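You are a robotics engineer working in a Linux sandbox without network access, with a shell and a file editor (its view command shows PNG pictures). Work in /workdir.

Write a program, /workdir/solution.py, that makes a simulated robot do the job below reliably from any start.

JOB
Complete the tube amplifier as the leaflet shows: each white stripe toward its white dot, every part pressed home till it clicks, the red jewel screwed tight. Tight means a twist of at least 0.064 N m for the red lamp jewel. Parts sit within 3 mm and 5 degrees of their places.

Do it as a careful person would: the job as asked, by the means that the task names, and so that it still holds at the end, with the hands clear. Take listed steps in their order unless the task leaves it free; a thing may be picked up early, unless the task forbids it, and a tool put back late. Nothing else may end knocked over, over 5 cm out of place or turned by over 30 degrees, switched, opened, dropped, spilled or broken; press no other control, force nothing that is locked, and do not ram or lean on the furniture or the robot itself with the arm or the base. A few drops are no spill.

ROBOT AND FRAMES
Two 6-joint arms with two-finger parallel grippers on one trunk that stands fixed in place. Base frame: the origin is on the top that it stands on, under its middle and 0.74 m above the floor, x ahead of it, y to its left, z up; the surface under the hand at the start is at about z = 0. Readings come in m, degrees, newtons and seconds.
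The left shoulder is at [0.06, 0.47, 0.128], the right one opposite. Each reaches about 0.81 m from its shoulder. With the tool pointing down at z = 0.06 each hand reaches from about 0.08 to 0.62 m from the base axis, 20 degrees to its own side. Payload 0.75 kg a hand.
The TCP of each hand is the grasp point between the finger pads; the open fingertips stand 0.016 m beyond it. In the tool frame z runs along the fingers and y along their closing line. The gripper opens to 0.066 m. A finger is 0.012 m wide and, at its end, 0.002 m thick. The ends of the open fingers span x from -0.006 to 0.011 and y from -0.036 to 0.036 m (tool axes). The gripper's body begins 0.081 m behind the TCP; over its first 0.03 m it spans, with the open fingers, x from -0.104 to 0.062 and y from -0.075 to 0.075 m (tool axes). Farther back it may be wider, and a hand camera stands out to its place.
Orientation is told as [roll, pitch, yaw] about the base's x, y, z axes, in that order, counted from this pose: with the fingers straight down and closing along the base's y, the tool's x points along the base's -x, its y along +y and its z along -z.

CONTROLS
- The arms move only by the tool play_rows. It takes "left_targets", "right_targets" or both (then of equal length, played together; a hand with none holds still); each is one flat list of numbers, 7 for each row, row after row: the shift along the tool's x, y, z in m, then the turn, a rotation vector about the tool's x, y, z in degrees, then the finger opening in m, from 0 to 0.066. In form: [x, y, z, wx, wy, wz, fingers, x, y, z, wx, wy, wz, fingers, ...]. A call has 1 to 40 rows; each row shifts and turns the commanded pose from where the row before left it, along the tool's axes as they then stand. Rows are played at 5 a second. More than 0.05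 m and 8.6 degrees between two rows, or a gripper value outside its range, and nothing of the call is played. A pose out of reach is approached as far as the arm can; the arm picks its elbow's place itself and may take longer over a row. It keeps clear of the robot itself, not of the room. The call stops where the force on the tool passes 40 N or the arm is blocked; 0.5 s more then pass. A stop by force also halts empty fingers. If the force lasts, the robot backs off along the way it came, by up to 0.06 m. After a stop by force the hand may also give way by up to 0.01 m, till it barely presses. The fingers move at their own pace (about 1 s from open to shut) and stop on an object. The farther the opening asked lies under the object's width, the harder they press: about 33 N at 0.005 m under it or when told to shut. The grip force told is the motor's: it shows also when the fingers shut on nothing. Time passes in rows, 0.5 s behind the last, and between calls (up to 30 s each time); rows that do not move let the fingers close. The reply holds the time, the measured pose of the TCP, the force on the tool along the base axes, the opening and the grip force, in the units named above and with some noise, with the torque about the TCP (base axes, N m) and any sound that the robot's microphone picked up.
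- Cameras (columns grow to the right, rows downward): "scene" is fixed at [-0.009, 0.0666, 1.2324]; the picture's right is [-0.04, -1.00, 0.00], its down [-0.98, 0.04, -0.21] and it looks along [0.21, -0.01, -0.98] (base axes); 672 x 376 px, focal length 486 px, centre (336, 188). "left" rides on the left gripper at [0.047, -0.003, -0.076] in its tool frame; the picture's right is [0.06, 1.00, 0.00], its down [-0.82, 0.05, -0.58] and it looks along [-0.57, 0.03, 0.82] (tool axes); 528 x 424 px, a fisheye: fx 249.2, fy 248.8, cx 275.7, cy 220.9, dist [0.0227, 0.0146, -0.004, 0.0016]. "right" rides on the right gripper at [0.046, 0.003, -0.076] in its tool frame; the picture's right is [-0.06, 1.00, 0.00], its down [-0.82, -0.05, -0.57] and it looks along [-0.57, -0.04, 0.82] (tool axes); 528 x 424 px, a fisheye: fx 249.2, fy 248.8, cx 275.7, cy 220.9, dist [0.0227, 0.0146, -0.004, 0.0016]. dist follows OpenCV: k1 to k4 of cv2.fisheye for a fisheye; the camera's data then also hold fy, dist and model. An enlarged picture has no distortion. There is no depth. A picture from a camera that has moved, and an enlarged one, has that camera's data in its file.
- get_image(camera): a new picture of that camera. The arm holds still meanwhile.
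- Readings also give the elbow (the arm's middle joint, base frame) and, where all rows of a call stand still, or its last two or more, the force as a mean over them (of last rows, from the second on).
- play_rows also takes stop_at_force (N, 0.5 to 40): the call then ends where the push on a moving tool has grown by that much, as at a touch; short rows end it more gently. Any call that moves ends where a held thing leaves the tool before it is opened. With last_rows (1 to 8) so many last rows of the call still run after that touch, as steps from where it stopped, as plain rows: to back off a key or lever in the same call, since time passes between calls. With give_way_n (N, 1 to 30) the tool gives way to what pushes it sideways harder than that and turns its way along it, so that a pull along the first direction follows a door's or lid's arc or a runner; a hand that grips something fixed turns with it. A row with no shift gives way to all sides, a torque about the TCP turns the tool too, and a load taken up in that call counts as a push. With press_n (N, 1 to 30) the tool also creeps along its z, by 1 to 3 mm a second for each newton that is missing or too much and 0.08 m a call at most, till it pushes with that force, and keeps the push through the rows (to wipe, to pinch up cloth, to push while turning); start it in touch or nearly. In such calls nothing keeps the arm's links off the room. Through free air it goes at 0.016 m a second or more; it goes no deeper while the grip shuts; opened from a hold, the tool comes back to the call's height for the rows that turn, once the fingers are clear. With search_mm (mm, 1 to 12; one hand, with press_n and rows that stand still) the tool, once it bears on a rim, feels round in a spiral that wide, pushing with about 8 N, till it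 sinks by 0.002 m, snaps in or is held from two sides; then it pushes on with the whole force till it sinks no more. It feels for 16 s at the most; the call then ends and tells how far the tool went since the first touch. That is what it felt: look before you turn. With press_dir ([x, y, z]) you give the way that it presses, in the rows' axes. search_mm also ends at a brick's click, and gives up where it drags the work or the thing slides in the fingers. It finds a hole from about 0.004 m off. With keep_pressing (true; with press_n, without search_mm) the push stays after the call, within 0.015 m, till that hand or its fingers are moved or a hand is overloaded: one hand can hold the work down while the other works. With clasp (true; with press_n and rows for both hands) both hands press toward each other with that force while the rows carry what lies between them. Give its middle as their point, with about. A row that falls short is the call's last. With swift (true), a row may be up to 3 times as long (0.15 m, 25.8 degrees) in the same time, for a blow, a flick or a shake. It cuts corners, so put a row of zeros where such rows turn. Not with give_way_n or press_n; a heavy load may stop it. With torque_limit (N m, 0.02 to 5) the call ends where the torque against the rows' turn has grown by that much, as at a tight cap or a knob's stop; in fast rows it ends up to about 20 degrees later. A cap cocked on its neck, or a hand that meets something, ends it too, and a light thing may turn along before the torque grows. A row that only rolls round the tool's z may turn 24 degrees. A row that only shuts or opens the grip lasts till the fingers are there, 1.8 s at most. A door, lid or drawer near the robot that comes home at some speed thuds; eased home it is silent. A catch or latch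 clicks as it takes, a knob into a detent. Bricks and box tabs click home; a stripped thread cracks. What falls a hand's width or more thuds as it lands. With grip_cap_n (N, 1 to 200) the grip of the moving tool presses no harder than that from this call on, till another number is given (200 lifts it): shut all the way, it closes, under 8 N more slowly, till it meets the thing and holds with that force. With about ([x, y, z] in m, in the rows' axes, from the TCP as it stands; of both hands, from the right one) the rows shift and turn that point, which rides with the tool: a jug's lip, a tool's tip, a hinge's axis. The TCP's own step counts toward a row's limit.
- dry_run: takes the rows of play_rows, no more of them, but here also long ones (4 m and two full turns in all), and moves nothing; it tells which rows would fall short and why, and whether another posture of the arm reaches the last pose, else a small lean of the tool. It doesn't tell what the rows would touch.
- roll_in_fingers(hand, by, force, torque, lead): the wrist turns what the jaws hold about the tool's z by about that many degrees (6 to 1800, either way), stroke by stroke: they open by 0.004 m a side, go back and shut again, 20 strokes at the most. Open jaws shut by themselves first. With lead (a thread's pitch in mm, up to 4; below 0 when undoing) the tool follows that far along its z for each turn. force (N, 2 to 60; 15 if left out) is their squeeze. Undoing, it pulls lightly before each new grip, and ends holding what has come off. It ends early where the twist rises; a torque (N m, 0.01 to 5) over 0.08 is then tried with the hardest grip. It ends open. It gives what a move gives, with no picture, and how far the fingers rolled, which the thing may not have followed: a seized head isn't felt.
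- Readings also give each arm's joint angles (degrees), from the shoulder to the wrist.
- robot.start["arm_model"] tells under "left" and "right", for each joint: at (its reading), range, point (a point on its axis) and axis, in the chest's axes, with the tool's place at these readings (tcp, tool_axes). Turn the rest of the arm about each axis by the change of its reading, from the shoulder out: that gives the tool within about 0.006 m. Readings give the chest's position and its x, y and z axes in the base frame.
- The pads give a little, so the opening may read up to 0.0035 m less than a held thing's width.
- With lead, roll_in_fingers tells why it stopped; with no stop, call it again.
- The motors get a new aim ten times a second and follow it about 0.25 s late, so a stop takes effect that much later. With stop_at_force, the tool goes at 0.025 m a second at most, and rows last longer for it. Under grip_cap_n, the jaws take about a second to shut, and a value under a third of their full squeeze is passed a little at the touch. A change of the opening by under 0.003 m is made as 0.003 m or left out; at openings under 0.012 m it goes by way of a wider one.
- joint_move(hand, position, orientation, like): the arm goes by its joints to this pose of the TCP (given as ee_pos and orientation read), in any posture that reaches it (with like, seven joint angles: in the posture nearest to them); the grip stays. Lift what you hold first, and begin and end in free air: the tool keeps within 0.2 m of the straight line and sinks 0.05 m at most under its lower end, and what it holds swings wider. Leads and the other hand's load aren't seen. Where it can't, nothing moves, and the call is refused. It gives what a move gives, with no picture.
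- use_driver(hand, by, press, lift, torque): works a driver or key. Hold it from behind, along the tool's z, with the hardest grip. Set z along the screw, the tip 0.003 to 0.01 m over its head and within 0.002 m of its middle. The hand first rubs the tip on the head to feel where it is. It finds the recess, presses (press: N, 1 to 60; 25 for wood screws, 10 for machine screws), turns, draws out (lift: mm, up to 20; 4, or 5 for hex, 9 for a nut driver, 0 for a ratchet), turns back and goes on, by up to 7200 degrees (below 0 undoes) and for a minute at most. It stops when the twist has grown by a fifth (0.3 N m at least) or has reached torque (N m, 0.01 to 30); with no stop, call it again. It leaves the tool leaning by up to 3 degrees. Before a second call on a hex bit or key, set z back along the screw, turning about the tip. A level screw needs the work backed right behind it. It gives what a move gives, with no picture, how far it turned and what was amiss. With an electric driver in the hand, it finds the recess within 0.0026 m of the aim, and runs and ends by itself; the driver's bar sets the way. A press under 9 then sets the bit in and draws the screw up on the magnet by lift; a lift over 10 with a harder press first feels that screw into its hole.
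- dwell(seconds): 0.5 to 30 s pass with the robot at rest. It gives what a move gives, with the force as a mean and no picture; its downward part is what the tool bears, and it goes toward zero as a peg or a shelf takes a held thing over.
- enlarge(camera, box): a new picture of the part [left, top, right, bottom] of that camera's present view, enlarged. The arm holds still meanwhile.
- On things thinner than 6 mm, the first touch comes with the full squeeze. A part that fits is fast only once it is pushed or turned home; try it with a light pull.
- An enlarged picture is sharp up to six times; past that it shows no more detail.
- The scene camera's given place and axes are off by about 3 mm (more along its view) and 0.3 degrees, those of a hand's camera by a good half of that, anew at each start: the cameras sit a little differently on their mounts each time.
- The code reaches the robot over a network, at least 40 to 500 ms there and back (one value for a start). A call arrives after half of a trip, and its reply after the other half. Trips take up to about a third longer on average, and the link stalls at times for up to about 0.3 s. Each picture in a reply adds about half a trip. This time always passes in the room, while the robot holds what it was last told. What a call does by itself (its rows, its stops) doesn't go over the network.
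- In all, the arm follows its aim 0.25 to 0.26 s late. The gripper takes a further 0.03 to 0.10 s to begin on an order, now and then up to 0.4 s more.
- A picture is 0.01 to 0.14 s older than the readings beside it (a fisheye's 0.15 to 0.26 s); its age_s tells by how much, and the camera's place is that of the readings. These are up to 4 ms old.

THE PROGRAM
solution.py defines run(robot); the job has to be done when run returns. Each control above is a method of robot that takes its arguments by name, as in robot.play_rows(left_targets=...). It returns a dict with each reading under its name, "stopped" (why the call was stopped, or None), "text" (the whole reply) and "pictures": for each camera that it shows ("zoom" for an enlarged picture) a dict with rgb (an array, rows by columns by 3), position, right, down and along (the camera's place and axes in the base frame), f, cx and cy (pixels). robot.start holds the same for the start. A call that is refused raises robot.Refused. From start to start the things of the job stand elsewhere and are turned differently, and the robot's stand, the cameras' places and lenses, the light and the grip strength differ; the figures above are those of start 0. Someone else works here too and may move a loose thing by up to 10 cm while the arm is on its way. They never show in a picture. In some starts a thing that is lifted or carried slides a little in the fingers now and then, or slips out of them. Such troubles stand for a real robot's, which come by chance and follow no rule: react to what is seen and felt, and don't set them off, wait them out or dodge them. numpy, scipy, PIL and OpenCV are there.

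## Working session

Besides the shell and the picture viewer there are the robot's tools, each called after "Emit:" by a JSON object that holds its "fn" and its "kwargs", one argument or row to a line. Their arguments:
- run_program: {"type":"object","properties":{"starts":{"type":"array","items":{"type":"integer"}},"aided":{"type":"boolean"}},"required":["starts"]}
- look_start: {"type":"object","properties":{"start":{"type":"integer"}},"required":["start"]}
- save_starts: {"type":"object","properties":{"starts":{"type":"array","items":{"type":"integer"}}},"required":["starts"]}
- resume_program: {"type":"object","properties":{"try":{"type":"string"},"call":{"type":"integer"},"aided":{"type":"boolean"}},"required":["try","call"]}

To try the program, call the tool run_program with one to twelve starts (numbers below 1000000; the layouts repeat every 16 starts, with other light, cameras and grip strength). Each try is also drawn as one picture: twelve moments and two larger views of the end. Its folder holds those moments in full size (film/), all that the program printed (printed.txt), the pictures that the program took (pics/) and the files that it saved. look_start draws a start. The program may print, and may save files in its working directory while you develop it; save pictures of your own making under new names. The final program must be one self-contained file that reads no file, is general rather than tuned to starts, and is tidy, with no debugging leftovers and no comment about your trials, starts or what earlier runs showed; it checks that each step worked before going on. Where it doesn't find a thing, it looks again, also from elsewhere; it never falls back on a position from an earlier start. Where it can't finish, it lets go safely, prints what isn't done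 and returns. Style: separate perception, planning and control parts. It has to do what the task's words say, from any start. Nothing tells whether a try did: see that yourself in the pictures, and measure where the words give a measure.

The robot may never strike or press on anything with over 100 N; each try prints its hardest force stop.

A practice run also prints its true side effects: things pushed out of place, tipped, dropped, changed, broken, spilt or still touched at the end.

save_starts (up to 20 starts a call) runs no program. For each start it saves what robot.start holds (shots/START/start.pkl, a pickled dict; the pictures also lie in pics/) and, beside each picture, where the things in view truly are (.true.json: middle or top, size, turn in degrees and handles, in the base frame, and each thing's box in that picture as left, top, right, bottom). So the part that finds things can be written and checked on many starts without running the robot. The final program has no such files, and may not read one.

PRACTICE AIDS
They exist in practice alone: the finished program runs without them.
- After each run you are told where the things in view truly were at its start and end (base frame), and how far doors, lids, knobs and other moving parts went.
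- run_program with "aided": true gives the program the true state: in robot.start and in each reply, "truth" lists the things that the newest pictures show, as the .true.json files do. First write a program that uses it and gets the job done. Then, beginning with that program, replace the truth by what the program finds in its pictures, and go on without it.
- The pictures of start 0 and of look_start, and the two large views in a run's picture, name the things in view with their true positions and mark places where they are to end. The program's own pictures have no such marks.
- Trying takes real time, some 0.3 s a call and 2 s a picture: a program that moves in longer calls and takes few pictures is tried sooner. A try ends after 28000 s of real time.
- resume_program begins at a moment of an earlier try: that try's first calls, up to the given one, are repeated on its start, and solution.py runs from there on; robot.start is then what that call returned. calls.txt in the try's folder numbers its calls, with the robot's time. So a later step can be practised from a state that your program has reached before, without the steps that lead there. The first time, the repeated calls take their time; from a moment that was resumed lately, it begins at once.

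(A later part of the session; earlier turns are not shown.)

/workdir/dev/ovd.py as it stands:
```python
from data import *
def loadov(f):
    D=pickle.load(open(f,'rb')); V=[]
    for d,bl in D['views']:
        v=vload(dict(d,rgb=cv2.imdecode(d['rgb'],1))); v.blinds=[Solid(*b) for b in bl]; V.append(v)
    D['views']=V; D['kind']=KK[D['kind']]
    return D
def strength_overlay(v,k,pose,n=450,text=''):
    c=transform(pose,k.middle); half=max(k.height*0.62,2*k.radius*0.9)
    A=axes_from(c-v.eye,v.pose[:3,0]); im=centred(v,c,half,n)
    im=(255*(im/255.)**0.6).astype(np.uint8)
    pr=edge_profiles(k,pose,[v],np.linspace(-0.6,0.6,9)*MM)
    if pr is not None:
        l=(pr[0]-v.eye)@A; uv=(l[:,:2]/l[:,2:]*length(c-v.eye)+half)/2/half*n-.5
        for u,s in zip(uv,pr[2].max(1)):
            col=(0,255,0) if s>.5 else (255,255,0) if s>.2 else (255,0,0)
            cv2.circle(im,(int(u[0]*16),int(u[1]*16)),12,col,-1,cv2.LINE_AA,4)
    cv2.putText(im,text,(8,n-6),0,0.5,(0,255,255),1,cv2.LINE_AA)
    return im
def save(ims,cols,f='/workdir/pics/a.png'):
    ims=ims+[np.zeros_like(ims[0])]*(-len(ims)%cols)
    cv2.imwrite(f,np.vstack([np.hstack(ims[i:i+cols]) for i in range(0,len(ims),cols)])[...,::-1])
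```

View /workdir/runs/026_start137/film.png

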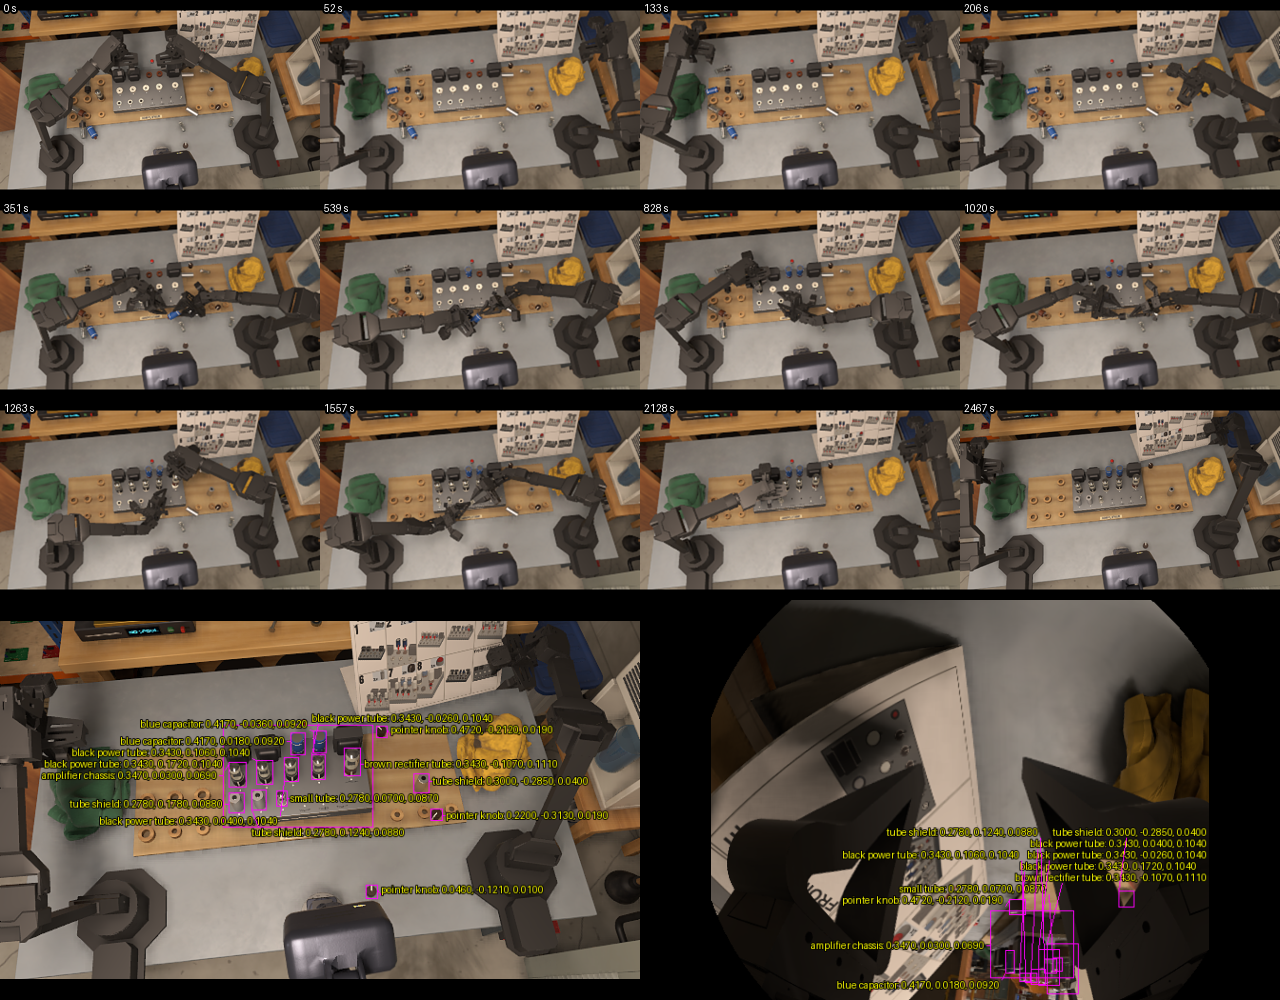

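```bash
cd /workdir; sed -n 90,220p src/s5b_search.py
```

```text
    flat = flat ** 2 * np.abs(edge) / (np.abs(flat) ** 2 + 1e-12)
    raised = places.reshape(-1, 3) + UP * within(DECK_AREA, places).reshape(-1, 1) * DECK
    shown = ~hidden(view.blinds, raised, view.eye).reshape(places.shape[:2]) & view.shows(pixels)
    weight = shown * unit(view.eye - places)[..., 2] ** 4
    return view.eye, corners.min(0), np.dstack([flat.real * weight, flat.imag * weight, weight]).astype(np.float32)


class EdgeMap:
    """The edges of several views on level layers over a ground; where the views agree, they add up."""

    BORDER = 32

    def __init__(self, sheets, ground, area):
        self.sheets, self.ground, self.low = sheets, ground, area[0]
        self.shape = tuple(np.ceil((area[1] - area[0]) / CELL).astype(int))
        self.layer = lru_cache(12)(self._layer)

    def _layer(self, index):
        height, low = self.ground + index * LAYER, self.low - self.BORDER * CELL
        total = np.zeros((*np.add(self.shape, 2 * self.BORDER), 3), np.float32)
        for eye, corner, sheet in self.sheets:
            scale = (eye[2] - height) / (eye[2] - SHEET_HEIGHT)
            first = (eye[:2] + (corner - eye[:2]) * scale - low) / CELL
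            a = np.clip(first, 0, total.shape[:2]).astype(int)
            b = np.clip(first + np.multiply(sheet.shape[:2], scale), 0, total.shape[:2]).astype(int)
            if np.all(b > a):
                move = np.array([[scale, 0, first[1] - a[1]], [0, scale, first[0] - a[0]]])
                total[a[0]:b[0], a[1]:b[1]] += cv2.warpAffine(sheet, move, tuple((b - a)[::-1].tolist()))
        return [total[..., k] / (total[..., 2] + 0.3) for k in (0, 1)]

    def match(self, kind, pose):
        """How well the part's edges fit at every cell, for a pose given over the origin."""
        points, directions = part_edges(kind, pose, np.array([0.01, 0.0, 1.0]), 4 * MM)
        twice = 2 * np.arctan2(directions[:, 1], directions[:, 0])
        cells = np.round(points / [CELL, CELL, LAYER]).astype(int) + [self.BORDER, self.BORDER, 0]
        total = np.zeros(self.shape, np.float32)
        for k in np.argsort(cells[:, 2]):
            i, j, index = cells[k]
            for image, share in zip(self.layer(index), (np.cos(twice[k]), np.sin(twice[k]))):
                cv2.scaleAdd(image[i:i + self.shape[0], j:j + self.shape[1]], share / len(points), total, total)
        return total

    def guesses(self, kind, poses):
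        """The poses at which the part fits better than anywhere nearby, as (fit, pose)."""
        best, which = np.full(self.shape, -1, np.float32), np.zeros(self.shape, int)
        for index, pose in enumerate(poses):
            fit = self.match(kind, pose)
            which[fit > best] = index
            best = np.maximum(best, fit)
        peaks = np.argwhere((best == cv2.dilate(best, np.ones((7, 7)))) & (best > 0.05))
        return [(best[i, j], shifted(poses[which[i, j]], [*(self.low + np.array([i, j]) * CELL), self.ground]))
                for i, j in peaks]


def resting_poses(kind):
    """The ways a part can rest over the origin: lying, and standing on either end."""
    headings = np.linspace(0, 2 * np.pi, 16 if kind.short else 40, endpoint=False)
    lying = axes_from(level_directions(headings), UP)
    return [frame(lying, UP * kind.radius - lying @ kind.middle), [np.eye(4), end_for_end(kind, np.eye(4))]]


def come_to_rest(part, views):
    """The part's pose at the very height of the flat ground, if it seems to stand or lie on that."""
    kind, axis = part.kind, pointing(part.pose)
    grounds = ground_height(np.concatenate([solid.corners for solid in part.solids()]))
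    standing = abs(axis[2]) > 0.98 and kind.stands
    if np.ptp(grounds) > 0 or not (standing or abs(axis[2]) < 0.12):
        return part.pose
    rotation = axes_from(axis * ([0, 0, 1] if standing else [1, 1, 0]), axes(part.pose)[:, 0])
    height = grounds[0] + (kind.height / 2 if standing else kind.radius - 0.3 * MM)
    if abs(height - part.middle[2]) > 4 * MM:
        return part.pose
    resting = frame(rotation, [*part.middle[:2], height] - rotation @ kind.middle)
    return fit_part(kind, resting, views, 3 * MM, np.diag([0.003, 0.003, 0.1, 0.004, 0.004, 0.00005]) ** 2)


def views_of(point, views, count=4):
    """The views that show a point best."""
    usable = [v for v in views if v.shows(v.project(point), 25) and not hidden(v.blinds, point[None], v.eye)[0]]
    return sorted(usable, key=lambda view: length(view.eye - point) / view.focal[0])[:count]


def rough_guesses(views, kinds, area):
    """For each kind, lists of likely poses (lying, standing) within the area, the best first."""
    sheets = [edges_laid_flat(view) for view in views]
    guesses = {kind: [[], []] for kind in kinds}
    for ground, extent in LEVELS:
        window = np.stack([np.maximum(extent[0], area[0]), np.minimum(extent[1], area[1])])
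        if np.all(window[1] - window[0] > CELL):
            edges = EdgeMap(sheets, ground, window)
            for posture in (0, 1):
                for kind in kinds:
                    if kind.short or not (posture and ground == DECK):
                        guesses[kind][posture] += edges.guesses(kind, resting_poses(kind)[posture])
            edges.layer.cache_clear()
    return {kind: [[pose for _, pose in sorted(group, key=lambda guess: -guess[0])] for group in groups]
            for kind, groups in guesses.items()}


def best_parts(parts, wanted, least_score, doubted):
    """The best-scored parts that do not run into each other, up to wanted[kind] of each kind."""
    chosen = []
    for part in sorted(parts, key=lambda part: -part.score * 0.6 ** part.count_in(doubted)):
        if (part.score > least_score and sum(other.kind is part.kind for other in chosen) < wanted[part.kind]
                and not any(part.runs_into(other.solids()) or other.runs_into(part.solids()) for other in chosen)):
            chosen.append(part)
    return chosen


def find_parts(views, wanted, known, area=TABLE_AREA, doubted=()):
    """Up to wanted[kind] parts of each kind that lie in the area and outside the known solids. What
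    matches a doubted sighting comes last."""
    guesses, fitted = rough_guesses(views, wanted, area), []
    for kind in sorted(wanted, key=lambda kind: -kind.height):
        taken = known + [solid for part in best_parts(fitted, wanted, SURE_SCORE, doubted) for solid in part.solids()]
        for group, patience in zip(guesses[kind], (12, 16) if kind.short else (36 if kind is SMALL_TUBE else 16, 8)):
            for pose in group[:200]:
                guess, ends = Part(kind, pose), [pose, end_for_end(kind, pose)]
                seen_in = [] if guess.runs_into(taken) else views_of(guess.middle, views)
                if seen_in and max(tint_score(kind, end, seen_in, rough=True) for end in ends) > 0.33:
                    score, pose = best_fit(kind, ends, seen_in, 5 * MM)
                    part = Part(kind, pose, score * (1 if len(seen_in) > 1 else 0.8))
                    if part.can_rest() and not part.runs_into(known):
                        fitted.append(part)
                    patience -= 1
                if not patience:
                    break
    return best_parts(fitted, wanted, FOUND_SCORE, doubted)
```

```bash
cd /workdir; sed -n 151p runs/026_start137/log.txt; cat dev/t42.py; echo ----; cat dev/t43.py; echo ----; cat dev/t38.py; ls runs/026_start137/pics | head -8; ls runs/026_start137/pics | wc -l; cat runs/026_start137/pics/$(ls runs/026_start137/pics | grep zoom.json | head -1)
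```

```text
LISTED cpu 33 views 52 capab 0.77 [41.6 387.5 26.5]; tubeb 0.75 [61.5 314.3 24.7]; knobp 0.73 [-301.2 -151.4 9.5]; shiet 0.72 [69.4 -214.1 22.2]; knobp 0.70 [125.0 -241.4 19.7]; capab 0.68 [-193.2 289.5 15.7]; shiet 0.67 [-138.0 -207.8 22.0]; tubes 0.64 [-206.1 -147.5 10.0]; tubes 0.63 [-207.1 -394.9 10.0]; knobp 0.63 [-126.3 -342.3 18.5]; tubeb 0.62 [-12.1 246.2 57.4]; tubeb 0.62 [-171.6 335.2 20.8]; shiet 0.58 [193.2 -538.8 13.2]; tubeb 0.56 [165.9 339.9 15.7]; rectb 0.55 [-72.3 365.1 26.2]; tubes 0.54 [81.6 -312.4 19.0]; jewer 0.53 [181.4 -35.0 10.7]
from data import *
class R:
    class Refused(Exception): pass
for s in range(16):
    robot=R(); robot.start=pickle.load(open(f'/workdir/shots/{s}/start.pkl','rb')); cell=Cell(robot)
    ok0=[cell.planner.path(a,PARKED) is not None for a in cell.arms]
    cal=pickle.load(open(f'/workdir/dev/kin/{s}.pkl','rb'))
    for a in cell.arms:
        e,sg,m=cal[a.name]; a.kin.mount=m; a.kin._set_errors(e)
        T=a.kin.forward(PARKED); a.readings.update({a.name+'_ee_pos':place(T),a.name+'_orientation':Rotation.from_matrix(axes(T)@TOOL_DOWN).as_euler('xyz',degrees=True),a.name+'_joint angles':np.insert(PARKED,2,0)})
    c=[''.join('%d'%cell.planner.can_stand(a,p) for p in calibration_poses(a.kin)) for a in cell.arms]
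    cell.scene.fixed+=stand_solids([a.kin for a in cell.arms])
    sv=[''.join('%d'%cell.planner.can_stand(a,p,p@STEREO_STEP) for p in survey_poses(a.kin,0)) for a in cell.arms]
    ob=find_obstacles(np.load(f'/workdir/data/votes{s}.npy'),cell.scene.fixed)
    print(s,ok0,cell.arms[0].kin.true_shoulder[1].round(2),c,sv,[(o.low[:2].round(2).tolist(),o.high.round(2).tolist()) for o in ob])
----
from data import *
from ovd import save
class R:
    class Refused(Exception): pass
def mk(s):
    robot=R(); robot.start=pickle.load(open(f'/workdir/shots/{s}/start.pkl','rb')); cell=Cell(robot)
    cal=pickle.load(open(f'/workdir/dev/kin/{s}.pkl','rb'))
    for a in cell.arms:
        e,sg,m=cal[a.name]; a.kin.mount=m; a.kin._set_errors(e)
        T=a.kin.forward(PARKED); a.readings.update({a.name+'_ee_pos':place(T),a.name+'_orientation':Rotation.from_matrix(axes(T)@TOOL_DOWN).as_euler('xyz',degrees=True),a.name+'_joint angles':np.insert(PARKED,2,0)})
    cell.scene.fixed+=stand_solids([a.kin for a in cell.arms]); return cell
res=.004; xs=np.arange(.38,-.41,-res); ys=np.arange(.7,-.7,-res); P=np.stack([*np.meshgrid(xs,ys,indexing='ij'),np.full((len(xs),len(ys)),.012)],-1)
allT=np.array([c for s in range(16) for n,c,*_ in truth(s)[0]])
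ims=[]
if __name__=='__main__':
 for s in (0,13,2,3):
  cell=mk(s)
  for mode in (0,1):
    fixed=list(cell.scene.fixed)
    if mode==0: cell.scene.fixed=[x for x in fixed if x not in BEYOND_TABLE]
    n=np.zeros(P.shape[:2],int); st=''
    for a in cell.arms:
        for p in survey_poses(a.kin,0):
            ok=cell.planner.can_stand(a,*([p,p@STEREO_STEP] if mode else [p])); st+='%d'%ok
            if ok: n+=within(SURVEY_WINDOW,a.lens.project(P,p@a.kin.mount))
        st+=' '
    cell.scene.fixed=fixed; print(s,mode,st)
    im=np.uint8([[0,0,0],[200,60,60],[200,200,60],[60,160,60],[60,120,200]])[np.minimum(n,4)]
    for c in allT: cv2.circle(im,(int((.7-c[1])/res),int((.38-c[0])/res)),1,(255,255,255),-1)
    ims.append(im)
 save(ims,2)
----
from t37 import *
for mf in (0.5,0.35):
  print('minface',mf)
  report('A',lambda f:f['sidem']/(f['rough']+.02+0.4*np.abs(f['b']-.24)),mf)
  report('B',lambda f:f['side']/(f['rough']+.02+0.4*np.abs(f['b']-.24)),mf)
  report('C',lambda f:np.minimum(f['sidem'],f['top'])/(f['rough']+.02+0.4*np.maximum(np.abs(f['b']-.24)-.05,0)),mf)
  report('D',lambda f:np.minimum(f['side'],f['top'])/(f['rough']+.02+0.6*np.maximum(np.abs(f['b']-.24)-.05,0)+.5*f['hue']),mf)
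  report('E',lambda f:f['side']/(f['rough']+.02+np.maximum(np.abs(f['b']-.24)-.07,0)),mf)
000_left.json
000_left.png
000_right.json
000_right.png
000_scene.json
000_scene.png
007_left.json
007_left.png
756
{"position": [0.2438, 0.4669, 0.3505], "right": [-0.0727, 0.9953, -0.0634], "down": [0.7918, 0.0963, 0.6033], "along": [0.6066, -0.0064, -0.795], "f": 420.9, "cx": 499.4, "cy": 615.1, "age_s": 0.25}
```

```bash
cd /workdir; sed -n 1,110p src/s4_view.py
```

```text
# ======================================================================================
# Perception: pictures
# ======================================================================================

EDGE_NOISE = 0.6


def sample(image, pixels):
    """The image's values at an array of sub-pixel places."""
    flat = pixels.reshape(-1, 2).astype(np.float32)
    width = min(len(flat), 4096)
    grid = np.concatenate([flat, np.zeros((-len(flat) % width, 2), np.float32)]).reshape(-1, width, 2)
    values = cv2.remap(image, grid, None, cv2.INTER_LINEAR, borderMode=cv2.BORDER_REPLICATE)
    return values.reshape(-1, *image.shape[2:])[:len(flat)].reshape(*pixels.shape[:-1], *image.shape[2:])


def picture_pose(picture):
    u, _, vt = np.linalg.svd(np.stack([picture["right"], picture["down"], picture["along"]], 1))
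    return frame(u @ vt, picture["position"])


class View:
    """A picture with its lens and the camera's pose in the chassis frame. `blinds` may stand in the
    way; `slack` is how far the camera's place may be off against that of the views it is used with."""

    slack = 0.0

    def __init__(self, picture, pose):
        self.rgb = np.ascontiguousarray(picture["rgb"])
        self.focal = np.array([picture["f"], picture.get("fy", picture["f"])], float)
        self.centre = np.array([picture["cx"], picture["cy"]]) - 0.5
        self.fisheye = picture["dist"] if picture.get("model") == "fisheye" else None
        self.pose, self.read_pose = pose, picture_pose(picture)
        self.size = np.array(self.rgb.shape[1::-1])
        self.blinds = list(CHASSIS)

    @property
    def eye(self):
        return self.pose[:3, 3]

    def taken_as_exact(self):
        twin = copy(self)
        twin.slack, twin.edges = 0.0, self.edges
        return twin

    def gray(self):
        return cv2.cvtColor(self.rgb, cv2.COLOR_RGB2GRAY).astype(np.float32)

    @cached_property
    def edges(self):
        """Sharp edges as bytes: strength times cosine and sine of twice their direction."""
        tone = np.sqrt(self.rgb.astype(np.float32) + 8)
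        tone = cv2.GaussianBlur(tone, (0, 0), 0.8) - cv2.GaussianBlur(tone, (0, 0), 4)
        dx, dy = cv2.Sobel(tone, -1, 1, 0), cv2.Sobel(tone, -1, 0, 1)
        xx, yy, xy = (cv2.transform(product, np.ones((1, 3))) for product in (dx * dx, dy * dy, dx * dy))
        scale = 2.5 * cv2.GaussianBlur(xx + yy, (0, 0), 2.5) + EDGE_NOISE
        return (np.clip(np.dstack([yy - xx, -2 * xy]) / scale[..., None], -1, 1) * 127 + 128).astype(np.uint8)

    def edge_strength(self, pixels, directions):
        """How well an edge with the given direction in the picture shows, from -1 to 1."""
        (x, y), found = np.moveaxis(unit(directions), -1, 0), (sample(self.edges, pixels) - 128.0) / 127
        return found[..., 0] * (x * x - y * y) + found[..., 1] * 2 * x * y

    def _bent(self, angle):
        k, square = self.fisheye, angle * angle
        return 1 + square * (k[0] + square * (k[1] + square * (k[2] + square * k[3])))

    def project(self, points, pose=None):
        pose = self.pose if pose is None else pose
        local = (np.asarray(points) - pose[:3, 3]) @ pose[:3, :3]
        if self.fisheye is None:
            return local[..., :2] / np.maximum(local[..., 2:], 1e-4) * self.focal + self.centre
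        out = np.hypot(local[..., :1], local[..., 1:2]) + 1e-12
        angle = np.arctan2(out, local[..., 2:])
        return local[..., :2] * (angle * self._bent(angle) / out) * self.focal + self.centre

    def rays(self, pixels):
        flat = (np.asarray(pixels, float) - self.centre) / self.focal
        if self.fisheye is None:
            local = np.concatenate([flat, np.ones_like(flat[..., :1])], -1)
        else:
            angle = out = np.linalg.norm(flat, axis=-1, keepdims=True) + 1e-12
            for _ in range(8):
                angle = out / self._bent(angle)
            local = np.concatenate([flat * np.sin(angle) / out, np.cos(angle)], -1)
        return unit(local @ self.pose[:3, :3].T)

    def on_level(self, pixels, height):
        rays = self.rays(pixels)
        return self.eye + rays * (height - self.eye[2]) / np.minimum(rays[..., 2:], -1e-3)

    def shows(self, pixels, margin=3):
        return np.all((pixels > margin) & (pixels < self.size - 1 - margin), -1)

    def edge_normals(self, points, tangents, outward):
        """Where edge points fall in the picture, and the edges' outward normals there."""
        pixels = self.project(points)
        along = self.project(points + 1e-4 * tangents) - pixels
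        normals = unit(np.stack([along[:, 1], -along[:, 0]], 1))
        facing = np.sum(normals * (self.project(points + 1e-4 * outward) - pixels), 1, keepdims=True)
        return pixels, normals * np.where(facing < 0, -1, 1)


def peak_offsets(strength, offsets, reach):
    """For each row of strengths: the refined offset and the height of its best peak."""
    best = np.clip(np.argmax(strength * np.exp(-0.5 * (offsets / reach) ** 2), 1), 2, len(offsets) - 3)
    rows = np.arange(len(best))
    before, top, after = (strength[rows, best + k] for k in (-2, 0, 2))
    shift = 0.5 * (before - after) / np.minimum(before - 2 * top + after, -1e-3)
    return offsets[best] + np.clip(shift, -1, 1) * (offsets[2] - offsets[0]), top
```

```bash
cd /workdir; ls; wc -l src/*.py; cat dev/cfg.txt
```

```text
data
dev
pics
runs
shots
solution.py
src
src_ctx4
src_ctx5
src_ctx7a
src_ctx8a
src_ctx9a
start0
    30 src/s0_head.py
   184 src/s1_geometry.py
   127 src/s2_job.py
   133 src/s3_kinematics.py
   105 src/s3b_body.py
   186 src/s4_view.py
   263 src/s5_parts.py
   219 src/s5b_search.py
    67 src/s5c_obstacles.py
   432 src/s6_plan.py
   309 src/s7_arm.py
   198 src/s8_observe.py
   406 src/s9_steps.py
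  2659 total
{'fails':14,'att':8}
```

```bash
cd /workdir; cat src/s8_observe.py
```

```text
# ======================================================================================
# Control: moving the cameras to see
# ======================================================================================

# Views of the chassis: the hand's yaw, tilt and lean in degrees, its distance, and the y it looks at.
CALIBRATION_VIEWS = [(0, -15, 0, 0.24, 0.08), (50, -10, 0, 0.22, 0.1), (100, -25, 10, 0.24, 0.03),
                     (-40, -10, 25, 0.24, 0.1), (40, -35, -25, 0.26, 0.08), (0, 15, 0, 0.22, 0.12),
                     (90, -55, 0, 0.27, 0.0), (20, -50, 20, 0.24, -0.02)]
# Arcs round the shoulder from which the table is surveyed: radius, the hand's tilt and yaw, headings.
SURVEY_ARCS = [(0.18, 0, 0, (-50, 0, 48, 95)), (0.31, 0, 0, (88, 55, 15, -25)),
               (0.41, 3, 0, (-5, 22, 50, 76)), (0.54, 20, 168, (68, 47, 26))]
SURVEY_WINDOW, SURVEY_BOXES = np.array([[106, 0], [446, 170]]), [(106, 0, 276, 170), (276, 0, 446, 170)]
STEREO_STEP = 0.035 * Y_AXIS
ENOUGH_MARKS, BETWEEN_ARMS = 110, 1.5 * MM


def calibration_poses(kin):
    for yaw, tilt, lean, distance, y in CALIBRATION_VIEWS:
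        rotation = rot_z(kin.side * rad(yaw)) @ rot_y(rad(tilt)) @ rot_x(kin.side * rad(lean)) @ TOOL_DOWN
        eye = [-0.03, -kin.side * y, DECK] - rotation @ [-0.3, 0, 0.95] * distance
        yield frame(rotation, eye - rotation @ place(kin.mount))


def survey_poses(kin, swing):
    for radius, tilt, yaw, headings in SURVEY_ARCS:
        for heading in headings:
            turn = rot_z(kin.side * rad(heading + swing))
            rotation = turn @ rot_y(-rad(tilt)) @ rot_z(kin.side * rad(yaw)) @ TOOL_DOWN
            eye = kin.true_shoulder * [1, 1, 0] + turn @ [radius, 0, 0.35]
            yield frame(rotation, eye - rotation @ place(kin.mount))


def area_round(point, reach):
    return np.clip([point[:2] - reach, point[:2] + reach], *TABLE_AREA)


def centred_in_fingers(kind, grip):
    """The pose in the tool frame that a part takes when the flat pads shut on it."""
    axis, middle = pointing(grip) * [1, 0, 1], transform(grip, kind.middle) * [1, 0, 1]
    rotation = axes_from(axis, axes(grip)[:, 0])
    return frame(rotation, middle - rotation @ kind.middle)


class Observer:
    """Takes pictures and keeps the scene up to date."""

    def __init__(self, cell):
        self.cell, self.scene, self.planner = cell, cell.scene, cell.planner

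    def calibrate(self, arm):
        """Find the chassis, and fit the arm's errors to views of it from several sides."""
        kin = arm.kin
        self.cell.park(self.cell.other(arm))
        for y in (0.16, 0.06, 0.22):
            self.cell.travel(arm, frame(TOOL_DOWN, (-0.08, -kin.side * y, 0.27)))
            if self.sight_chassis(arm, (0.1, 0.22), rad(np.arange(-16, 17, 4)), 6):
                break
        else:
            raise Failed("the chassis was not found")
        for pose in calibration_poses(kin):
            if self.planner.can_stand(arm, pose):
                with suppress(Failed):
                    self.cell.travel(arm, pose)
                    self.sight_chassis(arm, (0.016, 0.016), rad([-3, 0, 3]), 2)
        self.cell.park(arm)
        if len(kin.sightings) < 5:
            raise Failed("the chassis showed in too few pictures")

    @staticmethod
    def sight_chassis(arm, reach, turns, count):
        view = arm.picture()
        pose, weights, met = find_chassis(view, reach, turns, count, ANY_WAY)
        if met >= ENOUGH_MARKS:
            arm.kin.learn(arm.joints(), view.read_pose, pose, weights)
        return met >= ENOUGH_MARKS

    def follow_chassis(self, arm):
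        """Allow for the board having slid on the table."""
        self.cell.park(self.cell.other(arm))
        slides = []
        for pose in calibration_poses(arm.kin):
            if len(slides) < 3 and self.planner.can_stand(arm, pose):
                self.cell.travel(arm, pose)
                view = arm.picture()
                view.blinds = self.scene.on_deck() + arm.solids()[:2]
                seen, _, met = find_chassis(view, (0.024, 0.024), rad([-4, -2, 0, 2, 4]), 4, LEVEL_ONLY)
                if met >= ENOUGH_MARKS / 3:
                    slide = seen @ inverse(view.pose)
                    slides.append([*transform(slide, DECK_MIDDLE)[:2], rot_vector(axes(slide))[2]])
        if len(slides) == 3:
            x, y, turn = np.median(slides, 0)
            for each in self.cell.arms:
                each.kin.allow_for(frame(rot_z(turn), (x, y, 0)))

    # ---- the table

    def tour(self, area, swing):
        """Take each arm in turn to the places from which the area shows."""
        spots = np.c_[grid(*np.linspace(*area, 4).T * 0.6 + area.mean(0)[:, None] * 0.4), np.zeros(16)]
        for arm in self.cell.arms:
            self.cell.park(arm)
        for arm in self.cell.arms:
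            for pose in survey_poses(arm.kin, swing):
                pixels = arm.lens.project(spots, pose @ arm.kin.mount)
                useful = area is TABLE_AREA or within(SURVEY_WINDOW, pixels).any()
                if useful and self.planner.can_stand(arm, pose):
                    with suppress(Failed):
                        self.cell.travel(arm, pose)
                        yield arm
            self.cell.park(arm)

    def first_survey(self):
        """Find the parts, and whatever else stands on the table."""
        self.scene.fixed += stand_solids([arm.kin for arm in self.cell.arms])
        views, votes = [], 0
        for arm in self.tour(TABLE_AREA, 0):
            views += [arm.picture(box) for box in SURVEY_BOXES]
            first = arm.picture()
            way = 1 if self.planner.can_stand(arm, arm.pose() @ frame(position=STEREO_STEP)) else -1
            arm.play([arm.command @ frame(position=way * STEREO_STEP)])
            votes = votes + filled_voxels(*[first, arm.picture()][::way])
        self.scene.obstacles = find_obstacles(votes, self.scene.fixed)
        self.list_parts(views, TABLE_AREA)

    def survey(self, area=TABLE_AREA, swing=0):
        self.list_parts([arm.picture(box) for arm in self.tour(area, swing) for box in SURVEY_BOXES], area)

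    def list_parts(self, views, area):
        scene = self.scene
        scene.loose = [part for part in scene.loose if not within(area, part.middle)]
        elsewhere = scene.parts() + [arm.held for arm in self.cell.arms if arm.held]
        wanted = KIT - Counter(part.kind for part in elsewhere)
        for view in views:
            view.blinds = scene.on_deck()
        for part in find_parts(views, wanted, scene.solids(tight=True), area, scene.letdowns):
            part.pose = come_to_rest(part, views_of(part.middle, views))
            part.note_stripe(views_of(part.middle, views))
            scene.loose.append(part)

    # ---- single parts

    def close_up(self, arm, part, slack=0.0):
        """A picture of the part that knows what stands in front of it."""
        corners = np.concatenate([solid.corners for solid in part.solids()])
        view = arm.close_up(corners)
        blinds = self.scene.solids(part) + [s for each in self.cell.arms for s in each.solids(loaded=False)]
        view.blinds = [solid for solid in solids_between(blinds, corners, view.eye)
                       if solid.distance(np.stack([view.eye, part.middle])).min() > 0.002
                       and solid.high[2] > corners[:, 2].min() + 0.003]
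        view.slack = slack
        return view

    def confirm(self, arm, part):
        """Check from close by that a loose part lies where it was seen, or has only rolled a little, and
        refine its pose."""
        views, sideways = [self.close_up(arm, part)], np.cross(pointing(part.pose), UP)
        guesses = [shifted(end, roll * MM * sideways) for roll in (0, -6, 6, -12, 12)
                   for end in (part.pose, end_for_end(part.kind, part.pose))]
        spread = doubt(np.eye(3), (1.5, 1.5, 10), (5, 5, 0.7))
        score, pose = best_fit(part.kind, guesses, views, 4 * MM, spread, shape_score)
        moved = max(length(transform(pose, part.kind.middle) - part.middle) - 2 * MM, 0)
        if score < 0.36 + 16 * moved - 0.03 * min(part.count_in(self.scene.letdowns), 3):
            return False
        if moved > 2 * MM:
            part.stripe_seen, part.unseen = False, np.ones(len(ROLLS))
        part.pose = pose
        part.pose = come_to_rest(part, views)
        part.note_stripe(views)
        return True

    def measure_held(self, arm):
        """Find how the held part sits in the fingers. Returns its pose as the other hand sees it."""
        arm.grip = centred_in_fingers(arm.held.kind, arm.grip)
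        part = arm.carried()
        views = [self.close_up(arm, part), self.close_up(self.cell.other(arm), part, BETWEEN_ARMS)]
        tool = arm.pose()
        spread = doubt(axes(tool), (1.0, 3 if part.kind.short else 8, 1.0), (4, 0.6, 4))
        guesses = [part.pose, end_for_end(part.kind, part.pose)]
        score, pose = best_fit(part.kind, guesses, views, 4 * MM, spread, shape_score)
        if score < SURE_SCORE or surprise(part.kind, pose, part.pose, spread) > 1:
            guesses += [tool @ frame(rot_y(turn), (x, 0, z)) @ arm.grip
                        for turn, x, z in grid(rad([-20, -8, 0, 8, 20]), (-0.005, 0.005), (-0.003, 0.008))]
            score, pose = best_fit(part.kind, guesses, views, 5 * MM, spread, shape_score)
        if score < 0.25:
            raise Failed(f"the {part.kind.name} does not show clearly in the fingers")
        part.pose = pose
        part.note_stripe(views)
        arm.hold(part)
        return as_seen_in(views[1], part.kind, part.pose)

    def measure_at_rest(self, part, arm):
        """Refine the pose of a part that was just let go. Returns how well it showed."""
        views = [self.close_up(arm, part), self.close_up(self.cell.other(arm), part, BETWEEN_ARMS)]
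        score, part.pose = best_fit(part.kind, [part.pose], views, 3 * MM, score=shape_score)
        part.note_stripe(views)
        return score
```

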